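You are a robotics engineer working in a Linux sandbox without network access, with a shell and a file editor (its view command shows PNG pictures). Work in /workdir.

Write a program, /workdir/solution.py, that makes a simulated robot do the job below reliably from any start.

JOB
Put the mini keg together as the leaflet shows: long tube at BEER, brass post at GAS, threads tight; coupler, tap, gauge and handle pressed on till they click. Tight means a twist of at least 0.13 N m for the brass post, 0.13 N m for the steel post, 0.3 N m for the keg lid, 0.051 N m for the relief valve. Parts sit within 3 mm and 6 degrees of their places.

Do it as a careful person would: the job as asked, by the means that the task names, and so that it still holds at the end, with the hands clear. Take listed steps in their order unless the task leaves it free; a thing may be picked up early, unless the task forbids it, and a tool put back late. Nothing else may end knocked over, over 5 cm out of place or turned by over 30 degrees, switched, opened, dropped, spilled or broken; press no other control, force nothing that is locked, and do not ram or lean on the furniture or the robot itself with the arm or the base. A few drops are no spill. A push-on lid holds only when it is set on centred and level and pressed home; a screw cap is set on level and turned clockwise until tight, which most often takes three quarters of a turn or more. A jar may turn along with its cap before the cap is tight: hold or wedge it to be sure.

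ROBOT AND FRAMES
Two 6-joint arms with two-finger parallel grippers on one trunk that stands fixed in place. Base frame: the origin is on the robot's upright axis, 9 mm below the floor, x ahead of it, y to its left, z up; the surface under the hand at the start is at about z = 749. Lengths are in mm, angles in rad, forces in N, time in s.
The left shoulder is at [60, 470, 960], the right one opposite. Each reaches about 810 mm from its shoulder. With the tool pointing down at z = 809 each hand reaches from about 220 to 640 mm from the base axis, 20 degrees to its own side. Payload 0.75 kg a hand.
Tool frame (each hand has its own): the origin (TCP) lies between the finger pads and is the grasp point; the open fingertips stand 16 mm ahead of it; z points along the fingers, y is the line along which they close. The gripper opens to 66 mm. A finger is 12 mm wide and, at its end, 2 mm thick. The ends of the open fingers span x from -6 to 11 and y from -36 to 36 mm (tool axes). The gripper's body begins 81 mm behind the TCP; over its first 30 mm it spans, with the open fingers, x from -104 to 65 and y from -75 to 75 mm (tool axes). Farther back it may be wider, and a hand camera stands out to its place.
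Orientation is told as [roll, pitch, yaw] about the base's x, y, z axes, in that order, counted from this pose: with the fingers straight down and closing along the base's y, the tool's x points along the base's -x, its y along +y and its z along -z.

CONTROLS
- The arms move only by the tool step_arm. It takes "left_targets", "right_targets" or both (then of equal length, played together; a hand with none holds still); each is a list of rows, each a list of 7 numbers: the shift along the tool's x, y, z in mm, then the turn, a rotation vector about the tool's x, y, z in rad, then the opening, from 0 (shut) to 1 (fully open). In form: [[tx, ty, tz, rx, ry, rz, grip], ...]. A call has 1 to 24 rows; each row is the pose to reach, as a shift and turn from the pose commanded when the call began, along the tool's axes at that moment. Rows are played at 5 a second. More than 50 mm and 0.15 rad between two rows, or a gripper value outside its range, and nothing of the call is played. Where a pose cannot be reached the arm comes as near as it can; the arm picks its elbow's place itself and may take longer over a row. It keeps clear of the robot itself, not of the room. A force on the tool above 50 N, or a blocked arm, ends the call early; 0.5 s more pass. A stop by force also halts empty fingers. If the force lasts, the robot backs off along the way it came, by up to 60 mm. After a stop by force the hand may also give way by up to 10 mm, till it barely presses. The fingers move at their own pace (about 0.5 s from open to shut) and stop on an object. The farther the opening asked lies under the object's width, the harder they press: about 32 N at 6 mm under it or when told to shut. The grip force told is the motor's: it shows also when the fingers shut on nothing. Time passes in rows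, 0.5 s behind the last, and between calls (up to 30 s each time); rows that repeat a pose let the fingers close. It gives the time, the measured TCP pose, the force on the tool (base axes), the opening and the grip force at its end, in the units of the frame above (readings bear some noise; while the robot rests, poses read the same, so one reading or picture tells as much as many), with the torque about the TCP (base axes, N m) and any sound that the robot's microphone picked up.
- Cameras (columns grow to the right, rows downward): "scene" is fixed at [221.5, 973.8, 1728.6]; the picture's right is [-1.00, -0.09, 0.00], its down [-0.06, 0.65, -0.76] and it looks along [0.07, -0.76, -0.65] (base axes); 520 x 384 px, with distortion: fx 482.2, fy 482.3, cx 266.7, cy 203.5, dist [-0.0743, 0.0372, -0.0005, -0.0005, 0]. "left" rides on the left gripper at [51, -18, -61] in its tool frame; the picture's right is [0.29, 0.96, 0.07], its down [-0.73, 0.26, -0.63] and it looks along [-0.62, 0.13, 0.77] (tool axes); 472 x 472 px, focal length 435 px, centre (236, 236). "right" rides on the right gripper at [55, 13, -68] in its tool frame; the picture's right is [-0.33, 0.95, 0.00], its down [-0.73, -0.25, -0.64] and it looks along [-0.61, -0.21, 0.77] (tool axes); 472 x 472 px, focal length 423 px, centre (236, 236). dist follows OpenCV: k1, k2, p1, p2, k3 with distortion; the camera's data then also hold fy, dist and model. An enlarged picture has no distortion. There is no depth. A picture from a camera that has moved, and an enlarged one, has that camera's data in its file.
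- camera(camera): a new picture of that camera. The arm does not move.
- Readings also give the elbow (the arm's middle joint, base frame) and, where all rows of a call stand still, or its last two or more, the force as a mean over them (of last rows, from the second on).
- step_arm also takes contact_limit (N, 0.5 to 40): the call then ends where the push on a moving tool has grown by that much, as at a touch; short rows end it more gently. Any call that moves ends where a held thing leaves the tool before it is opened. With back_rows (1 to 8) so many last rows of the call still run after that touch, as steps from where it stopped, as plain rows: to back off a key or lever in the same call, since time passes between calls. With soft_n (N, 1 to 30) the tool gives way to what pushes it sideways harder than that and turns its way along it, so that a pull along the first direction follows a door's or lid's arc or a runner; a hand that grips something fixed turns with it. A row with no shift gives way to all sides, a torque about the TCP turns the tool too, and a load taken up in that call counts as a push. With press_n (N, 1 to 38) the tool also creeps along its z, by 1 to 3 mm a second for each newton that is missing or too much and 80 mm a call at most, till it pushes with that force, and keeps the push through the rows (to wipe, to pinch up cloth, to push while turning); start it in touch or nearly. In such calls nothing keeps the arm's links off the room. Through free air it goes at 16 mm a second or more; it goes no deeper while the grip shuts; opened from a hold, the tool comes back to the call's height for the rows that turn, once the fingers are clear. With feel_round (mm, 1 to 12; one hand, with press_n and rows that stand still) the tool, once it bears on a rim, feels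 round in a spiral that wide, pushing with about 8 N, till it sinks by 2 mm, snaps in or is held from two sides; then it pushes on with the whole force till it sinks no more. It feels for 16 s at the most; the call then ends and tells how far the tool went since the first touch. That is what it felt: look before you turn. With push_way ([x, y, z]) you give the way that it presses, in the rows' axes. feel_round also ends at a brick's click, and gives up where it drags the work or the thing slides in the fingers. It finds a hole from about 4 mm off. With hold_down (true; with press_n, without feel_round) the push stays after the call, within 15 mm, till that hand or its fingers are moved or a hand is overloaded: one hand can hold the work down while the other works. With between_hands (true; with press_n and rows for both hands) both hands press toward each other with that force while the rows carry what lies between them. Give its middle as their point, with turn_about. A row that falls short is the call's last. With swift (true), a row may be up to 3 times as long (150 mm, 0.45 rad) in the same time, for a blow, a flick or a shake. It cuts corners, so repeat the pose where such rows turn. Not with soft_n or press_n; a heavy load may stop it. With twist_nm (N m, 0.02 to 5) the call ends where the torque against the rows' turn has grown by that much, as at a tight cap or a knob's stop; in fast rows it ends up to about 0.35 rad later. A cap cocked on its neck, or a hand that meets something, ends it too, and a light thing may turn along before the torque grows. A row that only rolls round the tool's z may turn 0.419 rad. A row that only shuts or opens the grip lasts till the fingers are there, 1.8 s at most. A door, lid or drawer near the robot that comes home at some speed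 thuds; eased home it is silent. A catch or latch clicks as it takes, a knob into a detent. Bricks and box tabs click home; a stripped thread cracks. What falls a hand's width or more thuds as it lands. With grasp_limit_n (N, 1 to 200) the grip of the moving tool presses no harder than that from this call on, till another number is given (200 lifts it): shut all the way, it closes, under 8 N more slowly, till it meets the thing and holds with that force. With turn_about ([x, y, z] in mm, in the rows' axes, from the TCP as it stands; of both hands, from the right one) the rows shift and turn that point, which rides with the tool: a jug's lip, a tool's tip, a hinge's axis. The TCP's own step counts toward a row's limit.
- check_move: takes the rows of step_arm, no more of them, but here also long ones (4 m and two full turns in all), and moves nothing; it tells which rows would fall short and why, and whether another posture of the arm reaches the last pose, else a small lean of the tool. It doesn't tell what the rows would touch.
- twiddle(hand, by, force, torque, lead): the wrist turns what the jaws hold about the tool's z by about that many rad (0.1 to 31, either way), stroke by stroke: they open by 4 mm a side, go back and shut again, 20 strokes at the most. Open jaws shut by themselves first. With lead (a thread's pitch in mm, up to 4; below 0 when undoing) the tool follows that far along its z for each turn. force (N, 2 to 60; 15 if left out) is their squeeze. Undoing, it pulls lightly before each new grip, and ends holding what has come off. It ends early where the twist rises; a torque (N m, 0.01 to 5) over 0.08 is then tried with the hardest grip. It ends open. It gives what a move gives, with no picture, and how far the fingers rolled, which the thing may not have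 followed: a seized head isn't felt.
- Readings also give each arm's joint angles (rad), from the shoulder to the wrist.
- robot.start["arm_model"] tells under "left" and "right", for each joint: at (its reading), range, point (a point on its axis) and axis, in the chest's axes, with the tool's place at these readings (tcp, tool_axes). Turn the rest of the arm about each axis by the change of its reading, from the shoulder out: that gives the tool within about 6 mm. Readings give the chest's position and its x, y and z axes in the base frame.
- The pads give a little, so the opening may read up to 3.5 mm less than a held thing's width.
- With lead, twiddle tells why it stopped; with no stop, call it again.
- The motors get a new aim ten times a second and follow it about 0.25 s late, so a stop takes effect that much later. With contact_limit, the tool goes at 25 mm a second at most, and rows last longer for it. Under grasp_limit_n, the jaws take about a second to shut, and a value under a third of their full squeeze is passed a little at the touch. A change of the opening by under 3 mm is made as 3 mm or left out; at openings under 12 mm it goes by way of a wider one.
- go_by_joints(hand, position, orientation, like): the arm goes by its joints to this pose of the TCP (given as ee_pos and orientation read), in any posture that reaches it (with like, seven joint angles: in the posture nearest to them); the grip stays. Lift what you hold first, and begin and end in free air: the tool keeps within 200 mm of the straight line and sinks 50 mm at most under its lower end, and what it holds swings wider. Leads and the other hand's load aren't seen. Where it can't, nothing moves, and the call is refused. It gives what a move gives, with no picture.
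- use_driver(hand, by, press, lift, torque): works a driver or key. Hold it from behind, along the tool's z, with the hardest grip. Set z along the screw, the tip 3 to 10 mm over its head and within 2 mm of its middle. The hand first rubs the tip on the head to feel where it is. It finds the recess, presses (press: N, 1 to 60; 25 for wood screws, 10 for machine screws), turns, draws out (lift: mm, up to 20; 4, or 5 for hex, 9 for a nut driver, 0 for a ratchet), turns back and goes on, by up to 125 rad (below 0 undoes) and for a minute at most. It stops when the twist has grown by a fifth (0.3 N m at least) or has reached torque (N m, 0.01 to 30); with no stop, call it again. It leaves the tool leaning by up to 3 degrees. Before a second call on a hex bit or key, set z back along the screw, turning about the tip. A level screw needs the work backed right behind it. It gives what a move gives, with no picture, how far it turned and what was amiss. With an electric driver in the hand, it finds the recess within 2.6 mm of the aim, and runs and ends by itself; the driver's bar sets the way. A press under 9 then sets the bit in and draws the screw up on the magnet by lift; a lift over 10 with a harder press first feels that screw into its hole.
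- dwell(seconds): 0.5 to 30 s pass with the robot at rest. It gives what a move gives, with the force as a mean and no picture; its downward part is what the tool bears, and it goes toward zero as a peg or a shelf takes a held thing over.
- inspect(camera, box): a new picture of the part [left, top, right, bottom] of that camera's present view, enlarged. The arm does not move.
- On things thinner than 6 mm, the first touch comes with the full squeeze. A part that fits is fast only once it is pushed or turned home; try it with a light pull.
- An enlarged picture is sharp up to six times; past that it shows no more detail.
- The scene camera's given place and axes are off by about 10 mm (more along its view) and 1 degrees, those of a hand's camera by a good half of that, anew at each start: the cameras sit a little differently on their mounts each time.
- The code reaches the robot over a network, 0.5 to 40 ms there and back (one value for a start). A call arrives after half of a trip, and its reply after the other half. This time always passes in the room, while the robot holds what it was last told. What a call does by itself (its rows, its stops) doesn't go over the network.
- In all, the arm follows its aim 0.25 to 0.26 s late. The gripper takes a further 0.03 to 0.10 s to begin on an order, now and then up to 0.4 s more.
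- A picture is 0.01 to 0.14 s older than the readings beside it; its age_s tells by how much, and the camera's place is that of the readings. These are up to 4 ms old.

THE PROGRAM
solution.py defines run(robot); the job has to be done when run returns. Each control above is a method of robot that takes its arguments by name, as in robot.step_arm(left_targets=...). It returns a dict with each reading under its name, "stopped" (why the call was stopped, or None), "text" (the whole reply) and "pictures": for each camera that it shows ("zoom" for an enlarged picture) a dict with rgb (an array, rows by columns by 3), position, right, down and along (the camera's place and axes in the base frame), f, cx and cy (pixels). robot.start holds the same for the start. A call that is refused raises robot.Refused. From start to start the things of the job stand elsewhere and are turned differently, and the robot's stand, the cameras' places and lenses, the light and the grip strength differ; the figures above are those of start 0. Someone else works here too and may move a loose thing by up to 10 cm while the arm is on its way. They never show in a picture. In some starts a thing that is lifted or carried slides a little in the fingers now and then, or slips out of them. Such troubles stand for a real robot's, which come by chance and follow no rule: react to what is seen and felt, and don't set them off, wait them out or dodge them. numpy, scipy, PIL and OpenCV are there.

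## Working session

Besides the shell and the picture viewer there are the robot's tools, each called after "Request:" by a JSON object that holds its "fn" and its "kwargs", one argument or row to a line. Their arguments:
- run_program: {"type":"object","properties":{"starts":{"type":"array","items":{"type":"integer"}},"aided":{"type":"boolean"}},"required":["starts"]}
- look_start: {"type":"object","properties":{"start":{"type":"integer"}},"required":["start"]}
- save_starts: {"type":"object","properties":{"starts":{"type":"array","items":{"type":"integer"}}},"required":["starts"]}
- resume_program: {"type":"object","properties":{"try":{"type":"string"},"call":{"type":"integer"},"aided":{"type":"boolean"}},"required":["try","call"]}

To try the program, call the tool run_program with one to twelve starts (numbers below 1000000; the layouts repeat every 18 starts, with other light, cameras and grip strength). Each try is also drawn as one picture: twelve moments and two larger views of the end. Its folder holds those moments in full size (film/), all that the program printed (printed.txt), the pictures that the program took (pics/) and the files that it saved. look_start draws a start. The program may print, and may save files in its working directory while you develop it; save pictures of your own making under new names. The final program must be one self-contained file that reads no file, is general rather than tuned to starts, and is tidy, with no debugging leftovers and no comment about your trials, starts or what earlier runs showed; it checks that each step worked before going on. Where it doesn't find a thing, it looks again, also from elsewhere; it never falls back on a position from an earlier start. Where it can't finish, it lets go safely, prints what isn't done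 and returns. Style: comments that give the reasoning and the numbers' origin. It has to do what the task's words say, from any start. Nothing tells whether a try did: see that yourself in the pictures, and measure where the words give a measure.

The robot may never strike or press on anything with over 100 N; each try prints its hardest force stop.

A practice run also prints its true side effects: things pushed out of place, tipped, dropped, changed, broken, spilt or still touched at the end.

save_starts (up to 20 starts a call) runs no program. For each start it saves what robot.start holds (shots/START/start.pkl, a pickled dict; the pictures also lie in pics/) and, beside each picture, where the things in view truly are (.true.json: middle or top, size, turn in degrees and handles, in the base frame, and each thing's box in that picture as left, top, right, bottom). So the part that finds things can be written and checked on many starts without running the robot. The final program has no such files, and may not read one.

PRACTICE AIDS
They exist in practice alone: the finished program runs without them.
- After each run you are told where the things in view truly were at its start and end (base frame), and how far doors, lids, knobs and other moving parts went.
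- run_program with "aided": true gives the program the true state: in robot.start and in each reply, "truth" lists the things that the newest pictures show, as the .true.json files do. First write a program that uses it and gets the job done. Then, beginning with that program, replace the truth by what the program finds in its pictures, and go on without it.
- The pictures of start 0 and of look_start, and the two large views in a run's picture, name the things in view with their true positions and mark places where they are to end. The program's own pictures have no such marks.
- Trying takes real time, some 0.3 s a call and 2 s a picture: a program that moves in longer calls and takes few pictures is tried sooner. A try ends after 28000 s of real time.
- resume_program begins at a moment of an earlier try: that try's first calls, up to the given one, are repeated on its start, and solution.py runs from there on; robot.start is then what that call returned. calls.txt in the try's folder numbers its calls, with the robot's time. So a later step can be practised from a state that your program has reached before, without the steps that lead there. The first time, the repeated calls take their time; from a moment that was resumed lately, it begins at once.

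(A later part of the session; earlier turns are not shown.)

```bash
cd /workdir && cat src/45_arm.py src/50_calibration.py
```

```text
# ---------------------------------------------------------------------------
# Driving one arm.
# ---------------------------------------------------------------------------
STIFFNESS = np.array([70, 300, 300, 12, 45, 10])  # N m a radian, from the torques read against the joints' lags


def camera_pose(data):
    u, _, v = np.linalg.svd(np.array([data["right"], data["down"], data["along"]], float).T)
    return pose(u @ v, data["position"])


class Arm:
    """One arm with its gripper and camera.

    The robot reads and commands poses of an ideal arm (self.ideal); the calibrated
    chain (self.chain) tells where the tool truly is. Joint readings link the two.
    """

    def __init__(self, robot, side, room):
        self.robot, self.side, self.room = robot, side, room
        self.sign = 1 if side == "left" else -1
        self.signs = np.array([-self.sign, 1, 1, -self.sign, 1, -self.sign])  # the left arm counts its rolls the other way
        self.shoulder = np.array([60.0, 470.0 * self.sign, 960.0])
        self.ideal = self.chain = Chain(self.shoulder)
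        self.held = None
        self.engaged = False  # whether the fingers are round or on something
        self.drag = np.array([2.5, 8, 6, 3, 3, 3]) * 1e-3  # half the friction bands, measured in free moves
        self.way = np.zeros(6)  # the direction in which each joint was last driven
        self.lead = np.zeros(6)
        self.read(robot.start)
        self.command = self.joints - self.lag(self.joints, self.way)
        self.opening = self.width
        self.lens = robot.camera(camera=side)["pictures"][side]
        self.mount = self.given_mount = inv(self.tool) @ camera_pose(self.lens)
        room.arms.append(self)

    def read(self, reply):
        side = self.side
        T = pose(Rotation.from_euler("xyz", reply[side + "_orientation"]).as_matrix() @ DOWN, reply[side + "_ee_pos"])
        coarse = np.delete(reply[side + "_joint angles"], 2) * self.signs  # the pose is read more finely than these
        self.joints = self.ideal.nearest(T, coarse) if abs(coarse[4]) > 0.05 else coarse
        self.force, self.torque = np.array(reply[side + "_contact_force"]), np.array(reply[side + "_torque"])
        self.width, self.reply = reply[side + "_grip_width"], reply
        if self.held:
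            self.held.T = self.tool @ self.held.in_hand

    @property
    def tool(self):
        return self.chain.tool(self.joints)

    def lag(self, joints, way):
        """Reading less command, for joints that were driven that way. The shoulder's grows with the reach."""
        reach = norm((self.ideal.links(joints)[1] - self.shoulder)[:2])
        sag = np.array([0, 0.005 + 4e-5 * reach, 0.007, 0, 0.001, 0])
        return sag - way * (self.drag + [0, 2.4e-5 * reach, 0, 0, 0, 0])

    def step(self, poses, **options):
        """One call of step_arm through poses of the ideal arm."""
        back = inv(self.ideal.tool(self.command))
        rows = [[*(back @ T)[:3, 3], *rotvec(back @ T), min(self.opening / WIDEST, 1.0)] for T in poses]
        self.read(self.robot.step_arm(**{self.side + "_targets": np.array(rows).tolist()}, **options))
        return self.reply

    def follow(self, path, rest=0, **options):
        """Drive through the postures, leading each joint by its friction. Gives why it stopped early, or None."""
        commands, last = [self.command], self.joints
        for joints in path:
            moving = np.abs(joints - last) > 5e-4
            self.way = np.where(moving, np.sign(joints - last), self.way)
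            last = np.where(moving, joints, last)
            goal = np.where(last != self.joints, last - self.lag(last, self.way), self.command)
            # A row may span 50 mm and 0.15 rad; the joints are also kept slow.
            size = difference(self.ideal.tool(goal), self.ideal.tool(commands[-1]))
            count = int(max(norm(size[:3]) / 46, norm(size[3:]) / 0.14, np.abs(goal - commands[-1]).max() / 0.2)) + 1
            commands += list(np.linspace(commands[-1], goal, count + 1)[1:])
        commands = commands[1:] + commands[-1:] * rest
        start = self.joints
        for first in range(0, len(commands), 24):
            batch = np.array(commands[first:first + 24])
            stopped = self.step(self.ideal.tool(batch), **options)["stopped"]
            self.command = batch[-1]
            if stopped or np.abs(self.joints - self.command).max() > 0.15:
                self.forget_command()
                return stopped or "the arm did not follow"
        # Rows count from the robot's last command, which is never told: keep its estimate in step.
        self.command = self.command + 0.5 * (last != start) * (self.joints - last)
        return None

    def forget_command(self):
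        """After a stop the robot commands the pose that it measures."""
        self.way, self.command = np.zeros(6), self.joints

    def drive(self, path, rest=0):
        stopped = self.follow(path, rest)
        if stopped:
            raise Trouble(f"the {self.side} arm was stopped: {stopped}")

    def line(self, T, step=12.0, rest=0):
        """Go straight toward the pose T, as far as the joints allow."""
        path = self.chain.line(self.joints, T, step)
        smooth = np.abs(np.diff(path, axis=0, prepend=[self.joints])).max(1) < 1.0
        self.drive(path[np.minimum.accumulate(smooth & (leeway(path) > -0.1))], rest)

    def hop(self, command):
        """Go to a near command by the joints. That ends within 0.3 mm of the same place each time; rows scatter by 1 mm."""
        T = self.ideal.tool(command)
        try:
            self.read(self.robot.go_by_joints(
                hand=self.side, position=T[:3, 3].tolist(), like=np.insert(command * self.signs, 2, 0).tolist(),
                orientation=Rotation.from_matrix(T[:3, :3] @ DOWN).as_euler("xyz").tolist()))
        except self.robot.Refused as refusal:
            raise Trouble(f"the {self.side} arm was refused a move: {refusal}") from None
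        self.command = command
        if self.reply["stopped"]:
            self.forget_command()
            raise Trouble(f"the {self.side} arm was stopped: {self.reply['stopped']}")

    def reach(self, T):
        joints = self.chain.nearest(T, self.joints)
        if leeway(joints) < -0.06 or np.abs(joints - self.joints).max() > 1.5:
            raise Trouble(f"the {self.side} arm does not reach the work")
        return joints

    def aim(self, T, point, onward, tolerance, tries=5):
        """Come to the pose T so that a point of the tool is exact, ready to glide on in the direction onward.

        Every joint takes a run-up from the side it will come from, so its friction
        lags it alike each time, and the miss of one try corrects the next.
        """
        goal = self.reach(T)
        behind = self.chain.nearest(shifted(T, -3 * onward), goal)
        self.way = np.where(goal >= behind, 1, -1)
        self.lead = self.lag(goal, self.way)
        run_up = behind - self.way * 0.007 + self.lead - self.lag(goal, -self.way)
        for attempt in range(tries):
            self.hop(run_up - self.lead)
            self.hop(goal - self.lead)
            miss = apply(self.tool, point) - apply(T, point)
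            log("   aim", miss)
            if norm(miss - 0.6 * (miss @ onward) * onward) < tolerance:
                break
            if norm(miss) > 15:
                raise Trouble(f"something is in the {self.side} arm's way")
            self.lead = self.lead + np.clip(self.joints - goal, -0.02, 0.02) * (0.6 if attempt else 1.0)

    def glide(self, T):
        """Go on to a near pose with the lead that the last aim found."""
        self.hop(self.reach(T) - self.lead)

    def haul(self, T):
        """Go to a near pose in any direction."""
        goal = self.reach(T)
        self.reverse(np.where(np.abs(goal - self.joints) > 0.004, np.sign(goal - self.joints), self.way))
        self.hop(goal - self.lead)

    def reverse(self, way):
        """Change the lead for joints that are now to be driven another way."""
        self.lead = self.lead + self.lag(self.joints, way) - self.lag(self.joints, self.way)
        self.way = way

    def levers(self, joints, point):
        """Each joint's torque (N m) for a newton that a point of the tool presses down with."""
        heights = carried(np.r_[point, 0][None], self.chain.tool(joints + 1e-3 * np.eye(7, 6)))[:, 0, 2]
        return heights[6] - heights[:6]

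    def bear(self, T, point, force):
        """Press straight down with a point of the tool, keeping the pose T but for its height.

        The joints are springs, so each is commanded on by its share of the load. A command that just lies
        deeper would load them unevenly, and tilt the tool and shove the keg.
        """
        goal = self.reach(shifted(T, EZ * (apply(self.tool, point) - apply(T, point))))
        levers = self.levers(goal, point)
        self.reverse(np.where(np.abs(levers) > 0.03, np.sign(levers), self.way))
        give = (self.joints - goal) * [0, 0, 0, 1, 1, 1]
        self.lead = self.lead + 0.5 * (give - np.clip(give, -0.008, 0.008))
        self.hop(goal - self.lead + force * levers / STIFFNESS)

    def relax(self):
        """Command the place where the arm is, so that it does not spring when it lets go."""
        self.way = np.zeros(6)
        self.lead = self.lag(self.joints, self.way)
        self.hop(self.joints - self.lead)

    def roll(self, angle, step, **options):
        """Turn the last joint alone. Gives why it stopped early, or None."""
        count = int(abs(angle) / step) + 1
        commands = np.linspace(self.command, self.command + np.eye(6)[5] * angle, count + 1)[np.r_[1:count + 1, count]]
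        for first in range(0, len(commands), 24):
            batch = commands[first:first + 24]
            if self.step(self.ideal.tool(batch), **options)["stopped"]:
                self.forget_command()
                break
            self.command = batch[-1]
        return self.reply["stopped"]

    def grip(self, opening, **options):
        self.opening = opening
        return self.step([self.ideal.tool(self.command)] * 2, **options)

    def balls(self, joints, opening=None, load=None):
        """Balls that cover gripper, load and arm in the postures."""
        elbow, wrist, T = self.chain.links(np.atleast_2d(joints))
        local = GRIPPER + GRIPPER_SPREAD * np.reshape(max(self.width, self.opening) if opening is None else opening, (-1, 1, 1))
        if load is not None:
            local = np.vstack([local[0], load])
        links = np.stack([elbow + (end - elbow) * share for end in (wrist, self.shoulder) for share in np.arange(0, 1, 0.17)], 1)
        return np.concatenate([carried(local, T), np.concatenate([links, np.full(links.shape[:2] + (1,), 40)], -1)], 1)

    def clearance(self, joints, ignore=(), opening=None, load=None, enough=60.0):
        """For each posture, how far the arm is from the room and from the other arm."""
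        balls = self.balls(joints, opening, load)
        gaps = self.room.clearance(balls, ignore, enough)
        for other in self.room.arms:
            if other is not self and other not in ignore:
                theirs = other.balls(other.joints)[0]
                near = balls[:, :, 1] * other.sign > (theirs[:, 1] * other.sign).min() - 80 - enough
                apart = np.full(near.shape, enough)
                apart[near] = (cdist(balls[near][:, :3], theirs[:, :3]) - theirs[:, 3]).min(1) - balls[near][:, 3]
                gaps = np.minimum(gaps, apart.min(1))
        return gaps

    def sweep(self, start, end):
        """Postures evenly spaced in the joints, a row apart."""
        tools = self.chain.tool(np.linspace(start, end, 9))
        shift = norm(np.diff(tools[:, :3, 3], axis=0)).max() * 8
        turn = np.linalg.norm(np.diff(tools[:, :3, :3], axis=0), axis=(1, 2)).max() * 8 / np.sqrt(2)
        return np.linspace(start, end, int(max(shift / 40, turn / 0.13, np.abs(end - start).max() / 0.18)) + 2)[1:]

    def route(self, goal, margin=35.0):
        """A free way to a posture: straight in the joints if it can be, else by way of postures higher up."""
        load = carried(self.held.balls, self.held.in_hand) if self.held else None
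        ends = np.array([self.joints, goal])
        end_places, end_gaps = self.chain.tool(ends)[:, :3, 3], self.clearance(ends, load=load)

        def free(start, end):
            path = self.sweep(start, end)
            path = np.linspace(start, end, 2 * len(path) + 1)
            # Near an end that is itself close to something, the margin grows with the distance from that end.
            away = norm(self.chain.tool(path)[:, None, :3, 3] - end_places)
            return np.all(self.clearance(path, load=load) >= np.minimum((end_gaps - 2 + 0.2 * away).min(1), margin))

        if free(*ends):
            return self.sweep(*ends)
        chance = np.random.default_rng(0)
        for attempt in range(300):
            vias = ends + chance.normal(0, 0.004 * attempt ** 0.8, (2, 6)) * [1, 1, 1, 2, 2, 2]
            vias[:, 1] -= chance.uniform(0.5, 1) * min(0.1 + 0.03 * attempt, 0.8)  # leaning back lifts the hand
            legs = list(zip([ends[0], *vias], [*vias, goal]))
            if leeway(vias).min() > 0 and np.abs(vias[:, 4]).min() > STRAIGHT_WRIST and all(free(*legs[i]) for i in (1, 0, 2)):
                return np.vstack([self.sweep(*leg) for leg in legs])
        raise Trouble(f"the {self.side} arm has no free way")

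    def travel(self, goal, rest=2):
        """Go to a posture. Rows can't tell the two rolls apart where the wrist is straight, so that stretch is hopped."""
        path = self.route(goal)
        bends = np.abs(np.r_[self.joints[4], path[:, 4]])
        straight = np.minimum(bends[:-1], bends[1:]) < STRAIGHT_WRIST - 0.05
        for stretch in np.split(np.arange(len(path)), np.flatnonzero(np.diff(straight)) + 1):
            last = stretch[-1] == len(path) - 1
            if straight[stretch[0]]:
                for index in stretch[::-8][::-1]:
                    self.way = np.sign(path[index] - self.joints)
                    self.hop(path[index] - self.lag(path[index], self.way))
                stretch = stretch[-1:] if last else []
            if len(stretch):
                self.drive(path[stretch], rest * last)

    def look(self, point=None, span=0.0):
        """A picture, enlarged so as to show span mm round the point."""
        camera = self.tool @ self.mount
        full = self.lens["rgb"].shape[0]
        corner, size = np.zeros(2), full
        if point is not None:
            local = apply(inv(camera), point)
            depth = max(local[2], 20.0)
            size = int(np.clip(span * self.lens["f"] / depth, full / 6, full))
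            middle = local[:2] / depth * self.lens["f"] + [self.lens["cx"], self.lens["cy"]]
            corner = np.clip(middle - size / 2, 0, full - size)
        corner = corner.astype(int)
        reply = self.robot.inspect(camera=self.side, box=np.r_[corner, corner + size].tolist())
        picture = Picture(reply["pictures"]["zoom"], camera)
        cover_fingers(picture, self.room.arms)
        return picture


def cover_fingers(picture, arms, holder=None):
    """Mark the fingers as unseen. Of the holder's, only one that stands in front of what it holds."""
    picture.free[:], picture.cache = 1, {}
    for arm in arms:
        for side, finger in zip((1, -1), fingers(arm.width)):
            corners = apply(arm.tool, np.vstack([finger[:4], finger[:4] + 1.4 * (finger[4:] - finger[:4])]))
            behind = arm is holder and side * apply(inv(arm.tool), picture.eye)[1] < arm.width / 2
            if not behind and apply(inv(picture.camera), corners)[:, 2].min() > 1:
                picture.cover(corners)
# ---------------------------------------------------------------------------
# Calibration. The readings are off by millimetres and degrees, the fits need a
# few tenths of a millimetre. The errors are steady within a start, so each arm
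# learns them by looking at its own fingers and then at the keg from many postures.
# ---------------------------------------------------------------------------
# How far off each unknown may be: the chain's errors, then the camera's mount.
ARM_DOUBT = np.r_[[0.02] * 3, [0.05] * 3, [0.007] * 2, [3.0] * 3, [1.0] * 3, [4.0] * 3, [0.007] * 3]
KEG_DOUBT = np.array([50, 50, 20, 0.3, 0.06])  # x, y, z, heading, scale


def whitening(fit, shift, turn):
    """Weights for a fit's six residuals, with a floor for what its pictures cannot tell."""
    doubt = np.linalg.inv(fit.information + spread(50, 0.5)) + np.linalg.inv(spread(shift, turn))
    return np.linalg.cholesky(np.linalg.inv(doubt)).T


def aimed(arm, eye, point, roll):
    """The tool pose that puts the camera at eye, looking at the point."""
    return pose(swing(-EZ, unit(point - eye)) @ rz(roll) @ DOWN, eye) @ inv(arm.mount)


def direction(azimuth, elevation):
    return np.array([np.cos(azimuth) * np.cos(elevation), np.sin(azimuth) * np.cos(elevation), np.sin(elevation)])


class Calibration:
    def __init__(self, room):
        self.room = room
        self.mounts = {arm: arm.given_mount for arm in room.arms}
        self.finger_fits = {}
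        self.sightings = {arm: [] for arm in room.arms}
        self.values = np.zeros(2 * len(ARM_DOUBT) + len(KEG_DOUBT))
        self.first_guess = None

    def see_fingers(self, arm):
        """Find the camera's place on the gripper. Gives the fit's score."""
        shapes = {}
        for opening in (20, 40):
            arm.grip(opening)
            for span in (55, 200):
                picture = arm.look(apply(arm.tool, (3, 0, 5)), span)
                picture.camera, picture.free[:] = self.mounts[arm], 1
                shapes[picture] = [Block(corners, stub=True) for corners in fingers(arm.width)]
        to_camera = lever(self.mounts[arm][:3, 3])
        fit = locate(list(shapes)[::-1], shapes.get, np.eye(4), 14, to_camera.T @ spread(4, 0.007) @ to_camera)
        self.finger_fits[arm] = fit
        arm.mount = inv(fit.T) @ self.mounts[arm]
        return fit.score

    def views(self, arm, keg, count):
        """Postures that see the keg and differ as much as can be, in a short order."""
        draws = np.random.default_rng(1).uniform([230, 0, 0.45, 0], [420, 2 * np.pi, 1.5, 2 * np.pi], (1500, 4))
        found = arm.chain.postures(np.array([aimed(arm, keg.place + far * direction(azimuth, elevation), keg.place - 40 * EZ, roll)
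                                             for far, azimuth, elevation, roll in draws]))
        found = found[(leeway(found) > 0.12) & (np.abs(found[:, 4]) > 0.5)][:400]
        found = found[arm.clearance(found) > 40]
        weighted = found * [3, 3, 3, 1, 1.5, 0.6]  # by how far each joint ranges in the work
        chosen = [np.argmin(norm(found - arm.joints))]
        while len(chosen) < count:
            chosen.append(np.argmax(cdist(weighted, weighted[chosen]).min(1)))
        for i in range(1, count):
            chosen[i:] = sorted(chosen[i:], key=lambda k, last=found[chosen[i - 1]]: norm(found[k] - last))
        return found[chosen]

    def see_keg(self, arm, keg):
        """Add one sighting from where the arm stands. The first is searched for all over the picture."""
        sightings = self.sightings[arm]
        if sightings:
            doubt = 40 / len(sightings) + 5
            picture = arm.look(keg.place - 40 * EZ, 240 * self.room.scale + doubt)
            fit = locate([picture], keg.shape, keg.T, 2 * doubt, spread(doubt, doubt / 400))
        else:
            picture = arm.look()
            fit = spot_keg(self.room, picture)
        log("keg", arm.side, fit.score, fit.count, difference(fit.T, keg.T))
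        if fit.score > 0.5 and fit.count > 120:
            seen = pose(fit.T[:3, :3], (fit.T[:3, 3] - picture.eye) / self.room.scale)
            sightings.append((arm.joints, pose(picture.camera[:3, :3]), seen, whitening(fit, 0.2, 0.001)))
            if self.first_guess is None:
                self.first_guess = np.r_[fit.T[:2, 3], keg.place[2], heading(fit.T[:3, 0]), self.room.scale]
            self.solve(keg)

    def unpack(self, values):
        *place, yaw, scale = self.first_guess + values[-len(KEG_DOUBT):] * KEG_DOUBT
        arms = {}
        for arm, errors in zip(self.room.arms, values[:-len(KEG_DOUBT)].reshape(2, -1) * ARM_DOUBT):
            arms[arm] = Chain(arm.shoulder, errors[:14]), nudged(self.mounts[arm], errors[14:])
        return arms, pose(rz(yaw), place), scale

    def residuals(self, values):
        arms, keg, scale = self.unpack(values)
        rows = [values]
        for arm, (chain, mount) in arms.items():
            fit = self.finger_fits[arm]
            rows.append(whitening(fit, 0.2, 0.002) @ difference(self.mounts[arm] @ inv(mount), fit.T))
            if self.sightings[arm]:
                joints, cameras, seen, weights = map(np.array, zip(*self.sightings[arm]))
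                expected = cameras @ np.linalg.inv(chain.tool(joints) @ mount) @ keg
                expected[:, :3, 3] /= scale  # a larger keg looks like a nearer one
                rows.append(np.einsum("nij,nj->ni", weights, difference(expected, seen)).ravel())
        return np.concatenate(rows)

    def solve(self, keg):
        room = self.room
        self.values = least_squares(self.residuals, self.values, loss="soft_l1", f_scale=2, ftol=1e-4).x
        arms, keg.T, room.scale = self.unpack(self.values)
        keg.shape = sized("keg", room.scale)
        room.table = keg.place[2] - KEG_HEIGHT * room.scale
        for arm, (chain, mount) in arms.items():
            arm.chain, arm.mount = chain, mount
```

```bash
cd /workdir && cat src/55_recognise.py src/57_survey.py src/60_grasps.py
```

```text
# ---------------------------------------------------------------------------
# Telling which part lies at a spot, and how.
# ---------------------------------------------------------------------------
LIKELY, SURE = 0.3, 0.45


def sample(image, pixels):
    index = np.clip(np.round(pixels), 0, np.array(image.shape[1::-1]) - 1).astype(int)
    return image[index[..., 1], index[..., 0]]


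def hue(logs):
    """Red against green and green against blue, which light and shade leave alone."""
    return -np.diff(logs, axis=-1)


def ramp(value, start, end):
    return np.clip((value - start) / (end - start), 0, 1)


def colour_match(pictures, part, T, others):
    """The share of the part's visible surface that has its colour."""
    pick = slice(None, None, len(part.skin) // 300 + 1)
    points, normals, names = part.skin[pick] + 0.2 * part.normals[pick], part.normals[pick], part.colours[pick]
    matches, weights = [], []
    for picture in pictures:
        eye, pixels = apply(inv(T), picture.eye), picture.project(apply(T, points))
        logs = sample(picture.logs, pixels)
        red, yellow = hue(logs).T
        plain = ramp(np.hypot(red, yellow), 0.4, 0.2)
        light = logs[:, 1] - np.median(picture.logs[::8, ::8, 1])
        likeness = {"red": ramp(red, 0.45, 0.8), "blue": ramp(-red - yellow, 0.4, 0.8), "wood": ramp(red, 0.25, 0.45),
                    "brass": ramp(yellow, 0.45, 0.8) * ramp(red, 0.8, 0.6), "steel": plain, "white": plain * ramp(light, -0.3, 0),
                    "grey": plain * ramp(light, -0.7, -0.3), "black": plain * ramp(light, 0.2, -0.1)}
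        facing = (unit(eye - points) * normals).sum(1)
        # Steel shows its own colour only where it mirrors the ceiling, not the table.
        mirrored = (2 * facing[:, None] * normals - unit(eye - points)) @ T[2, :3]
        telling = (facing > 0.3) & (names != "hole") & ((names != "steel") | (mirrored > 0.1)) & picture.shows(pixels)
        telling[telling] = unhidden(points[telling], eye, part.shape) & unhidden(apply(T, points[telling]), picture.eye, others)
        for name in set(names[telling]):
            matches.append(likeness[name][telling & (names == name)].mean())
            weights.append(np.sum(telling & (names == name)) ** 0.5)  # so a small patch of another colour still counts
    return np.average(matches, weights=weights) if matches else 0.0


def resting_places(room, part, foot, reach):
    """The part's resting poses near the point foot, each with the heights that it may have there."""
    tops = {0.0}
    for holder in room.holders:
        tops |= {block.corners[0, 2] for block in holder.shape
                 if isinstance(block, Block) and block.distance(apply(inv(holder.T), foot)) < reach}
    for rest in part.rests:
        upright = rest[2, 2] > 0.99
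        heights = set() if upright and part.name in TOPPLY else set(tops)
        if upright and part.name in RACKED and max(tops) > 25:
            heights.add(RACKED[part.name] * room.scale)
        turn = 2 * np.pi if part.name in POINTED or abs(rest[2, 2]) < 0.99 else 1.0 if "post" in part.name else 0.01
        for yaw in np.arange(0, turn, min(0.25, 11 / part.length)) if heights else ():
            yield pose(rz(yaw), foot) @ rest, sorted(heights)


def recognise(room, pictures, part, foot, reach):
    """The best fit of the part within reach of the point foot. Its score is that of outline and colour together."""
    others = room.solids(foot, [part])
    cells = [int(np.clip(2.2 / picture.mm_per_pixel(foot), 3, 9)) for picture in pictures]
    steps = np.linspace(-reach, reach, int(reach * 1.5))
    offsets = np.array(list(itertools.product(steps, steps, [0])))
    starts = []
    for T, heights in resting_places(room, part, foot, reach):
        T, shifts = shifted(T, EZ * heights[0]), np.vstack([offsets + EZ * (height - heights[0]) for height in heights])
        middle, total = apply(T, part.middle), 0
        for picture, cell in zip(pictures, cells):
            slides = (picture.project(middle + shifts) - picture.project(middle)) / cell
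            far = int(min(np.abs(slides).max() + 1, FARTHEST_SLIDE))
            total = total + sample(slide_scores(picture, part.shape, T, far, (), cell), slides + far) / len(pictures)
        starts.append((total.max(), shifted(T, shifts[total.argmax()])))
    starts = sorted(starts, key=lambda start: -start[0])[:10]
    starts = [(score * (0.3 + 0.7 * colour_match(pictures, part, T, others)), T) for score, T in starts]
    best = Fit(part.T)
    for score, T in sorted(starts, key=lambda start: -start[0])[:3]:
        if score > 0.2:
            fit = fit_outline(pictures, part.shape, T, spread([5, 5, 0.7], [0.03, 0.03, 0.2]), others, (7, 5, 3, 2, 1.3, 1, 1))
            fit.parts = score, fit.score, colour_match(pictures, part, fit.T, others)
            fit.score *= 0.3 + 0.7 * colour_match(pictures, part, fit.T, others)
            best = max(best, fit, key=lambda fit: fit.score)
    return best


def spot_keg(room, picture):
    """The best fit of the keg anywhere in a picture: first the round body, then the heading, by the yellow ring."""
    body, top = room.keg.shape[:1], room.keg.place[2]
    level = spread([30, 30, 30], [0.04, 0.04, 0.15])
    starts = []
    for place in picture.on_level(list(itertools.product(*np.outer(picture.size, np.linspace(0.1, 0.9, 5)))), top):
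        for score, shift in slide(picture, body, at(*place), 70, cell=7):
            starts.append((score, at(*picture.on_level(picture.project(place) + shift, top))))
    around = spins(EZ, np.arange(12) * np.pi / 6)[..., 0]
    ring = (around * 15.2 - PORT * EX) * room.scale
    yellow = hue(picture.logs)[..., 1] * picture.free
    best = Fit(room.keg.T)
    for _, T in sorted(starts, key=lambda start: -start[0])[:4]:
        T = fit_outline([picture], body, T, level, (), (12, 9, 6, 4, 3, 2, 1.3)).T
        T = max((T @ pose(rz(yaw)) for yaw in np.arange(0, 2 * np.pi, 0.03)),
                key=lambda turned: sample(yellow, picture.project(apply(turned, ring))).mean())
        fit = fit_outline([picture], room.keg.shape, T, level)
        rings = [np.percentile(sample(yellow, picture.project(apply(fit.T, ring * side))), 70) for side in (1, -1)]
        log("spot", fit.score, fit.count, rings)
        if rings[0] > rings[1] + 0.3 and fit.count > 100:
            best = max(best, fit, key=lambda fit: fit.score)
    return best
# ---------------------------------------------------------------------------
# The survey: a map of the table from a dozen views, on which all that is not
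# bare wood stands out.
# ---------------------------------------------------------------------------
CELL = 4.0
GRID = np.stack(np.meshgrid(np.arange(150, 900, CELL), np.arange(-800, 800, CELL), 0.0, indexing="ij"), -1)[:, :, 0]


def on_grid(image, points):
    index = np.clip(np.round((points[..., :2] - GRID[0, 0, :2]) / CELL), 0, np.array(GRID.shape[:2]) - 1).astype(int)
    return image[index[..., 0], index[..., 1]]


def distance_to(mask):
    return CELL * ndimage.distance_transform_edt(~mask)


def bare_wood(picture, wood):
    """The pixels that show the table: the largest smooth patch of its hue, and patches of just that colour."""
    logs = picture.logs
    slope = np.sqrt((picture.slopes[0] ** 2 + picture.slopes[1] ** 2).sum(2))
    smooth = (slope < 2.2 + 2 * np.median(slope)) & (norm(hue(logs) - wood) < 0.03 + 0.5 * norm(wood)) & (picture.free > 0)
    labels, count = ndimage.label(ndimage.binary_opening(smooth, iterations=2))
    areas = np.bincount(labels.ravel())
    patches = sorted((k for k in range(1, count + 1) if areas[k] > 600), key=lambda k: -areas[k])
    colours = [np.median(logs[labels == k], 0) for k in patches]
    return np.isin(labels, [k for k, colour in zip(patches, colours) if np.abs(colour - colours[0]).max() < 0.12 or areas[k] > 3e4])


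class Backdrop:
    """What ends the bare table on the far side, the leaflet or the wall, as an obstacle 300 mm high.

    The leaflet leans back by 30 degrees; 24 are granted, counted from the nearest foot within 60 mm.
    """

    extent = np.inf

    def __init__(self, behind):
        x = GRID[..., :1]
        foot = ndimage.minimum_filter1d(np.where(behind, x[..., 0], x.max()).min(0), int(120 / CELL))
        z = np.arange(0, 400, 2 * CELL)
        solid = behind[..., None] & (x > foot[:, None] + 0.45 * z) & (z < 300)
        self.field = ndimage.distance_transform_edt(~solid[::2, ::2]).astype(np.float32) * 2 * CELL - CELL

    def distance(self, points):
        index = np.clip(np.round((points - GRID[0, 0]) / (2 * CELL)), 0, np.array(self.field.shape) - 1).astype(int)
        return self.field[index[..., 0], index[..., 1], index[..., 2]]


class TableMap:
    def __init__(self, room, pictures):
        self.room, self.pictures = room, pictures
        middle = GRID[(np.abs(GRID[..., 0] - 400) < 150) & (np.abs(GRID[..., 1]) < 450)]  # table, however the robot stands
        hues = {}
        for picture in pictures:
            picture.cover(apply(room.keg.T, room.keg.shape[0].surface(8.0)[0]))  # its wall mirrors the wood
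            pixels = picture.project(middle + EZ * room.table)
            hues.setdefault(picture.f, []).append(hue(sample(picture.logs, pixels[picture.shows(pixels)])))
        self.woods = [bare_wood(picture, np.median(np.vstack(hues[picture.f]), 0)) for picture in pictures]
        bare = self.level(4)[0] & (GRID[..., 0] > STAND)
        self.by_keg = norm((GRID - room.keg.place)[..., :2]) < KEG_RADIUS * room.scale + 10
        self.covered = ~bare & ~self.by_keg
        side = int(110 / CELL)  # nothing of the job but the keg is that broad
        broad = ndimage.maximum_filter(ndimage.minimum_filter(self.covered, side, mode="nearest"), side, mode="nearest")
        broad = ndimage.binary_dilation(broad, iterations=8, mask=self.covered)
        self.behind = np.maximum.accumulate(broad & (GRID[..., 0] > 450), axis=0)
        labels, top = ndimage.label(ndimage.binary_opening(bare, iterations=3))[0], np.zeros(bare.shape, np.uint8)
        if not labels.any():
            raise Trouble("the table is not seen")
        largest = labels == 1 + np.bincount(labels.ravel())[1:].argmax()
        cv2.fillConvexPoly(top, cv2.convexHull(np.argwhere(largest)[:, ::-1].astype(np.int32)), 1)
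        self.top = (top > 0) & ~self.behind
        self.covered &= self.top

    def level(self, height, backing=None):
        """At that height: where some view sees through to bare wood, and how many views there are against the backing."""
        bare, looks = False, 0
        for picture, wood in zip(self.pictures, self.woods):
            pixels = picture.project(GRID + EZ * (self.room.table + height))
            shown = picture.shows(pixels)
            if backing is not None:
                shown &= on_grid(backing, picture.on_level(pixels, self.room.table))
            bare, looks = bare | shown & sample(wood, pixels), looks + shown
        return bare, looks

    def find_holder(self, holder):
        """Fit the rack or the board where the map has a patch of its size. Gives whether it is there."""
        room, found = self.room, []
        half = holder.shape[0].corners[0, :2]
        window = np.moveaxis(np.mgrid[-36:37, -36:37], 0, -1) * CELL
        for yaw in np.arange(0, np.pi, 0.06):
            outside = (np.abs(window @ rz(yaw)[:2, :2]) - half).max(-1)
            inner, outer = outside < 0, (outside > 6) & (outside < 16)
            match = cv2.filter2D(self.covered.astype(np.float32), -1, inner / inner.sum() - 0.5 * outer / outer.sum())
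            peaks = (match == ndimage.maximum_filter(match, 31)) & (match > 0.5)
            found += [(value, yaw, point + EZ * room.table) for value, point in zip(match[peaks], GRID[peaks])]
        fits = [Fit(holder.T)]
        while found and len(fits) < 8:
            _, yaw, point = max(found, key=lambda peak: peak[0])
            found = [peak for peak in found if norm(peak[2] - point) > 40]
            near = sorted(self.pictures, key=lambda picture: norm(picture.project(point) - picture.centre))[:4]
            fit = locate(near, holder.shape[:1], pose(rz(yaw), point), 15, spread([10, 10, 0.3], [0.002, 0.002, 0.1]))
            fits += [fit_outline(near, holder.shape, fit.T @ pose(rz(turn)), spread([2, 2, 0.3], [0.002, 0.002, 0.02]), (), (2, 1.3, 1))
                     for turn in (0, np.pi)]
        best = max(fits, key=lambda fit: fit.score)
        log("holder", holder.name, np.array([fit.score for fit in fits]), best.T[:3, 3], heading(best.T[:3, 0]))
        holder.T = best.T
        return best.score > 0.5

    def spots(self):
        """Points on the table near all that the known things don't account for, the likeliest parts first."""
        room, inside = self.room, distance_to(~self.top)
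        for picture, holder in itertools.product(self.pictures, room.holders):
            picture.cover(apply(holder.T, holder.shape[0].corners))
        weight = np.zeros(inside.shape)
        # The heights of a lying tube, of the other lying parts and of the flange of a standing short tube.
        for height, views in ((4, 1), (14, 1), (44, 2)):
            bare, looks = self.level(height * room.scale, inside > 8)
            weight += ~bare * np.clip(looks - views + 1, 0, 2)
        weight *= np.clip((inside - 10) / 40, 0, 1) * ~self.by_keg
        for thing in room.things:
            if isinstance(thing, Part) and thing not in room.fitted:
                weight[cdist(GRID[..., :2].reshape(-1, 2), apply(thing.T, thing.balls[::4, :3])[:, :2]).min(1).reshape(weight.shape) < 16] = 0
        spots = []
        while len(spots) < 40:
            near = ndimage.gaussian_filter(weight, 12 / CELL)
            if near.max() < 0.04:
                break
            spots.append(GRID[np.unravel_index(near.argmax(), near.shape)] + EZ * room.table)
            weight[norm((GRID - spots[-1])[..., :2]) < 42] = 0
        return spots
# ---------------------------------------------------------------------------
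# Choosing grasps. A lying part has to be stood up on its way, so the grasp must
# suit both the place where it lies and the place where it goes.
# ---------------------------------------------------------------------------
PINCH = np.array([3.0, 0.0, 11.0])  # the middle of the pads, 5 mm behind their ends
BACK_OFF = 40.0  # the hand comes and goes along its fingers from this far
LIFT = 45.0  # clears the rack, which is up to 33 mm high
SPINS = np.arange(24) * np.pi / 12


def turns_about_z(angles):
    T = np.zeros((len(angles), 4, 4)) + np.eye(4)
    T[:, :3, :3] = spins(EZ, angles)
    return T


def opening_for(width):
    return np.minimum(width + 14, WIDEST)


def pinch_pose(height, spin, tilt, flip):
    R = rz(spin) @ ry(-tilt) @ DOWN @ rz(flip)
    return pose(R, EZ * height - R @ PINCH)


@functools.lru_cache(maxsize=None)
def list_grasps(part, scale):
    """Rows of tool pose in the part's frame, width, family and cost.

    Grasps of a round part that differ only by a spin about its axis are one family.
    """
    rows = []
    choices = itertools.product(PINCHES[part.name], np.radians(np.arange(0, 121, 10)), (0, np.pi))
    for family, ((height, width), tilt, flip) in enumerate(choices, 1):
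        near = part.skin[np.abs(part.skin[:, 2] - height * scale) < 45]
        for number, spin in enumerate(SPINS):
            T = pinch_pose(height * scale, spin, tilt, flip)
            # What the closing fingers, taken 1 mm wider, meet first must be the pinch, not a flange or a barb.
            x, y, z = apply(inv(T), near).T
            behind = 16 - z
            between = (behind > -1) & (x > -2.8 - 0.344 * behind) & (x < 9.3 + 0.2 * behind)
            if abs(2 * np.max((np.abs(y) - 0.05 * behind)[between], initial=0) + 0.3 - width * scale) < 1.2:
                cost = tilt * (3.0 if part.name in ("seal", "lid") else 0.05)  # flat parts are best taken from above
                rows.append((T, width * scale, family * len(SPINS) + number * (part.name in POINTED), cost))
    return rows


class Grasps:
    """All grasps of a part. The one in which it is held, if it is, comes first."""

    def __init__(self, room, part):
        rows = list_grasps(part, room.scale)
        for arm in room.arms:
            if arm.held is part:
                turns = turns_about_z(SPINS[:1] if part.name in POINTED else SPINS)
                rows = [(turn @ inv(part.in_hand), arm.width, 0, 0.0) for turn in turns] + rows
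        self.poses, self.widths, self.families, self.costs = map(np.array, zip(*rows))

    def best_of_family(self, costs):
        best = np.full(self.families.max() + 1, np.inf)
        np.minimum.at(best, self.families, costs)
        return best[self.families]


def reach_costs(arm, tools, openings, rise, ignore, back=BACK_OFF):
    """How awkward each tool pose is (infinite where it can't be worked in), and the posture for it.

    The hand must also be free to back off from there and to rise.
    """
    stations = np.stack([tools, tools @ at(0, 0, -back), at(0, 0, rise) @ tools, at(0, 0, rise / 3) @ tools], 1)
    joints = np.swapaxes(arm.chain.solutions(stations), 1, 2)
    room_left, bend = leeway(joints).min(2), np.abs(joints[..., 4]).min(2)
    costs = (0.05 / (np.abs(room_left) + 0.05) + 0.2 / np.maximum(bend - 0.2, 0.01)
             + 0.2 / np.maximum(joints[:, :, 0, 2] - 0.3, 0.01) + 0.02 * norm(joints[:, :, 0] - arm.joints))
    costs[(room_left < 0) | (bend < STRAIGHT_WRIST + 0.05) | (np.ptp(joints, axis=2).max(2) > 1.2)] = np.inf
    rows, branch = np.arange(len(tools)), costs.argmin(1)
    costs, joints, openings = costs[rows, branch], joints[rows, branch], np.broadcast_to(openings, len(tools))
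    for station in range(stations.shape[1]):
        left = np.flatnonzero(np.isfinite(costs))
        if len(left):
            balls = arm.balls(joints[left, station], openings[left])
            balls[..., 3] += np.where(balls[..., 3] > 0, 6, 0)  # the fingers may come nearer than the body
            gaps = arm.room.clearance(balls, ignore, 15.0)
            costs[left] += np.where(gaps > 1.2, 1.0 / np.maximum(gaps, 1), np.inf)
    return costs, joints[:, 0]


def free_spots(room, part, count, keep_off=None):
    """Places on the table with room round them, spread over where the arms work best."""
    spots = np.array(list(itertools.product(np.arange(250, 570, 25), np.arange(-550, 551, 25), [room.table])))
    gaps = room.clearance(np.c_[spots + 5 * EZ, np.zeros(len(spots))][:, None], [part, "table"], 100.0)
    gaps = np.minimum(gaps, on_grid(distance_to(~room.top), spots) - 20)
    gaps = np.minimum(gaps, room.keg.distance(spots + 5 * EZ) - 25)
    if keep_off is not None:
        gaps = np.minimum(gaps, keep_off(spots) - 40)
    spots, gaps = spots[gaps > 50], gaps[gaps > 50]
    merits, chosen = gaps - 0.1 * np.abs(spots[:, 1]), []
    while len(chosen) < count and np.isfinite(merits).any():
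        chosen.append(spots[merits.argmax()])
        merits[norm(spots - chosen[-1]) < 130] = -np.inf
    return chosen


def table_poses(part, spots):
    """Poses in which a part can be put down at the spots, each with its extra cost."""
    yaws = turns_about_z(SPINS[::2])
    face = [part.name in POINTED, part.name in POINTED, 1]
    lying = sorted((rest for rest in part.rests if abs(rest[2, 2]) < 0.5), key=lambda rest: norm((rest - part.T)[2, :3] * face))
    poses = [(yaw @ rest, 1.0) for yaw in yaws for rest in lying[:1]]
    if part.name not in TOPPLY:
        slender = part.length > 4 * part.shape[0].r[2]
        poses += [(yaw, 2.0 if slender else 0.5) for yaw in (yaws if part.name in POINTED else yaws[:1])]
    return [(at(*spot) @ T, cost) for spot in spots for T, cost in poses]


def stopovers(room, part):
    """Poses in which a part can be put down to be taken anew."""
    found = table_poses(part, free_spots(room, part, 5))
    if part.name not in TOPPLY + ("seal", "lid", "short tube"):
        # Beside the neck a level hand has room, as its body hangs over the keg's edge.
        found += [(room.keg.T @ at(0, side * 60 * room.scale, 0) @ T, cost + 0.5)
                  for side in (1, -1) for T, cost in table_poses(part, [np.zeros(3)])
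                  if T[2, 2] > 0.9 and (side * T[1, 1] < 0.6 or part.name != "tap")]
    return found


class Move:
    """One arm's way with a part: the grasp, the pose to bring it to, and the postures at both ends."""

    def __init__(self, room, part, goals, rise, shunned):
        """Plan the first move of the cheapest way to one of the goals, which are poses with extra costs.

        Each mention of an arm and a grasp among the shunned makes the like of it dearer.
        """
        grasps = Grasps(room, part)

        def reach(T, height, wanted):
            costs, postures = np.full(wanted.shape, np.inf), np.zeros(wanted.shape + (6,))
            for side, arm in enumerate(room.arms):
                pick = wanted[side]
                if pick.any() and norm(T[:3, 3] - arm.shoulder) < 830 + part.length:
                    costs[side, pick], postures[side, pick] = reach_costs(
                        arm, T @ grasps.poses[pick], opening_for(grasps.widths[pick]), height, [part])
            costs += grasps.costs
            return costs, postures, np.array([grasps.best_of_family(row) for row in costs])

        every = np.ones((2, len(grasps.poses)), bool)
        here, there, _ = reach(part.T, LIFT, every & (part.in_hand is None))
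        here[[arm.held is part for arm in room.arms], 0] = 0
        for arm, grasp in shunned:
            here[room.arms.index(arm)] += 2.0 * (norm((grasps.poses - grasp)[:, :3, 2]) < 0.3)
        takeable = np.isfinite([grasps.best_of_family(row) for row in here])
        places, onward = goals, [cost for _, cost in goals]
        ends = [reach(T, rise, takeable) for T, _ in goals]
        if min(cost + (here + end[2]).min() for end, cost in zip(ends, onward)) > 6:
            stops = stopovers(room, part)
            places, onward = goals + stops, onward + [np.inf] * len(stops)
            ends = [reach(T, rise, every) for T, _ in goals] + [reach(T, LIFT, every) for T, _ in stops]
            for _ in range(2):  # up to two stopovers
                best = np.min([cost + end[2] for end, cost in zip(ends, onward)], axis=0)
                onward[len(goals):] = [cost + (end[2] + best).min() for end, (_, cost) in zip(ends[len(goals):], stops)]
        totals = np.array([cost + here + end[2] for end, cost in zip(ends, onward)])
        end, side, first = np.unravel_index(totals.argmin(), totals.shape)
        self.cost = totals.min()
        if not np.isfinite(self.cost):
            raise Trouble(f"no grasp brings the {part.name} to its place")
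        last = np.where(grasps.families == grasps.families[first], ends[end][0][side], np.inf).argmin()
        self.arm, self.final = room.arms[side], end < len(goals)
        self.grasp, self.width = grasps.poses[first], grasps.widths[first]
        self.target = places[end][0] @ grasps.poses[last] @ inv(self.grasp)
        self.postures = there[side, first], ends[end][1][side, last]
        log("plan", part.name, self.arm.side, self.cost, self.final, "tilt", np.arccos(-self.grasp[2, 2]), self.width, self.target[:3, 3], self.target[2, 2])
```

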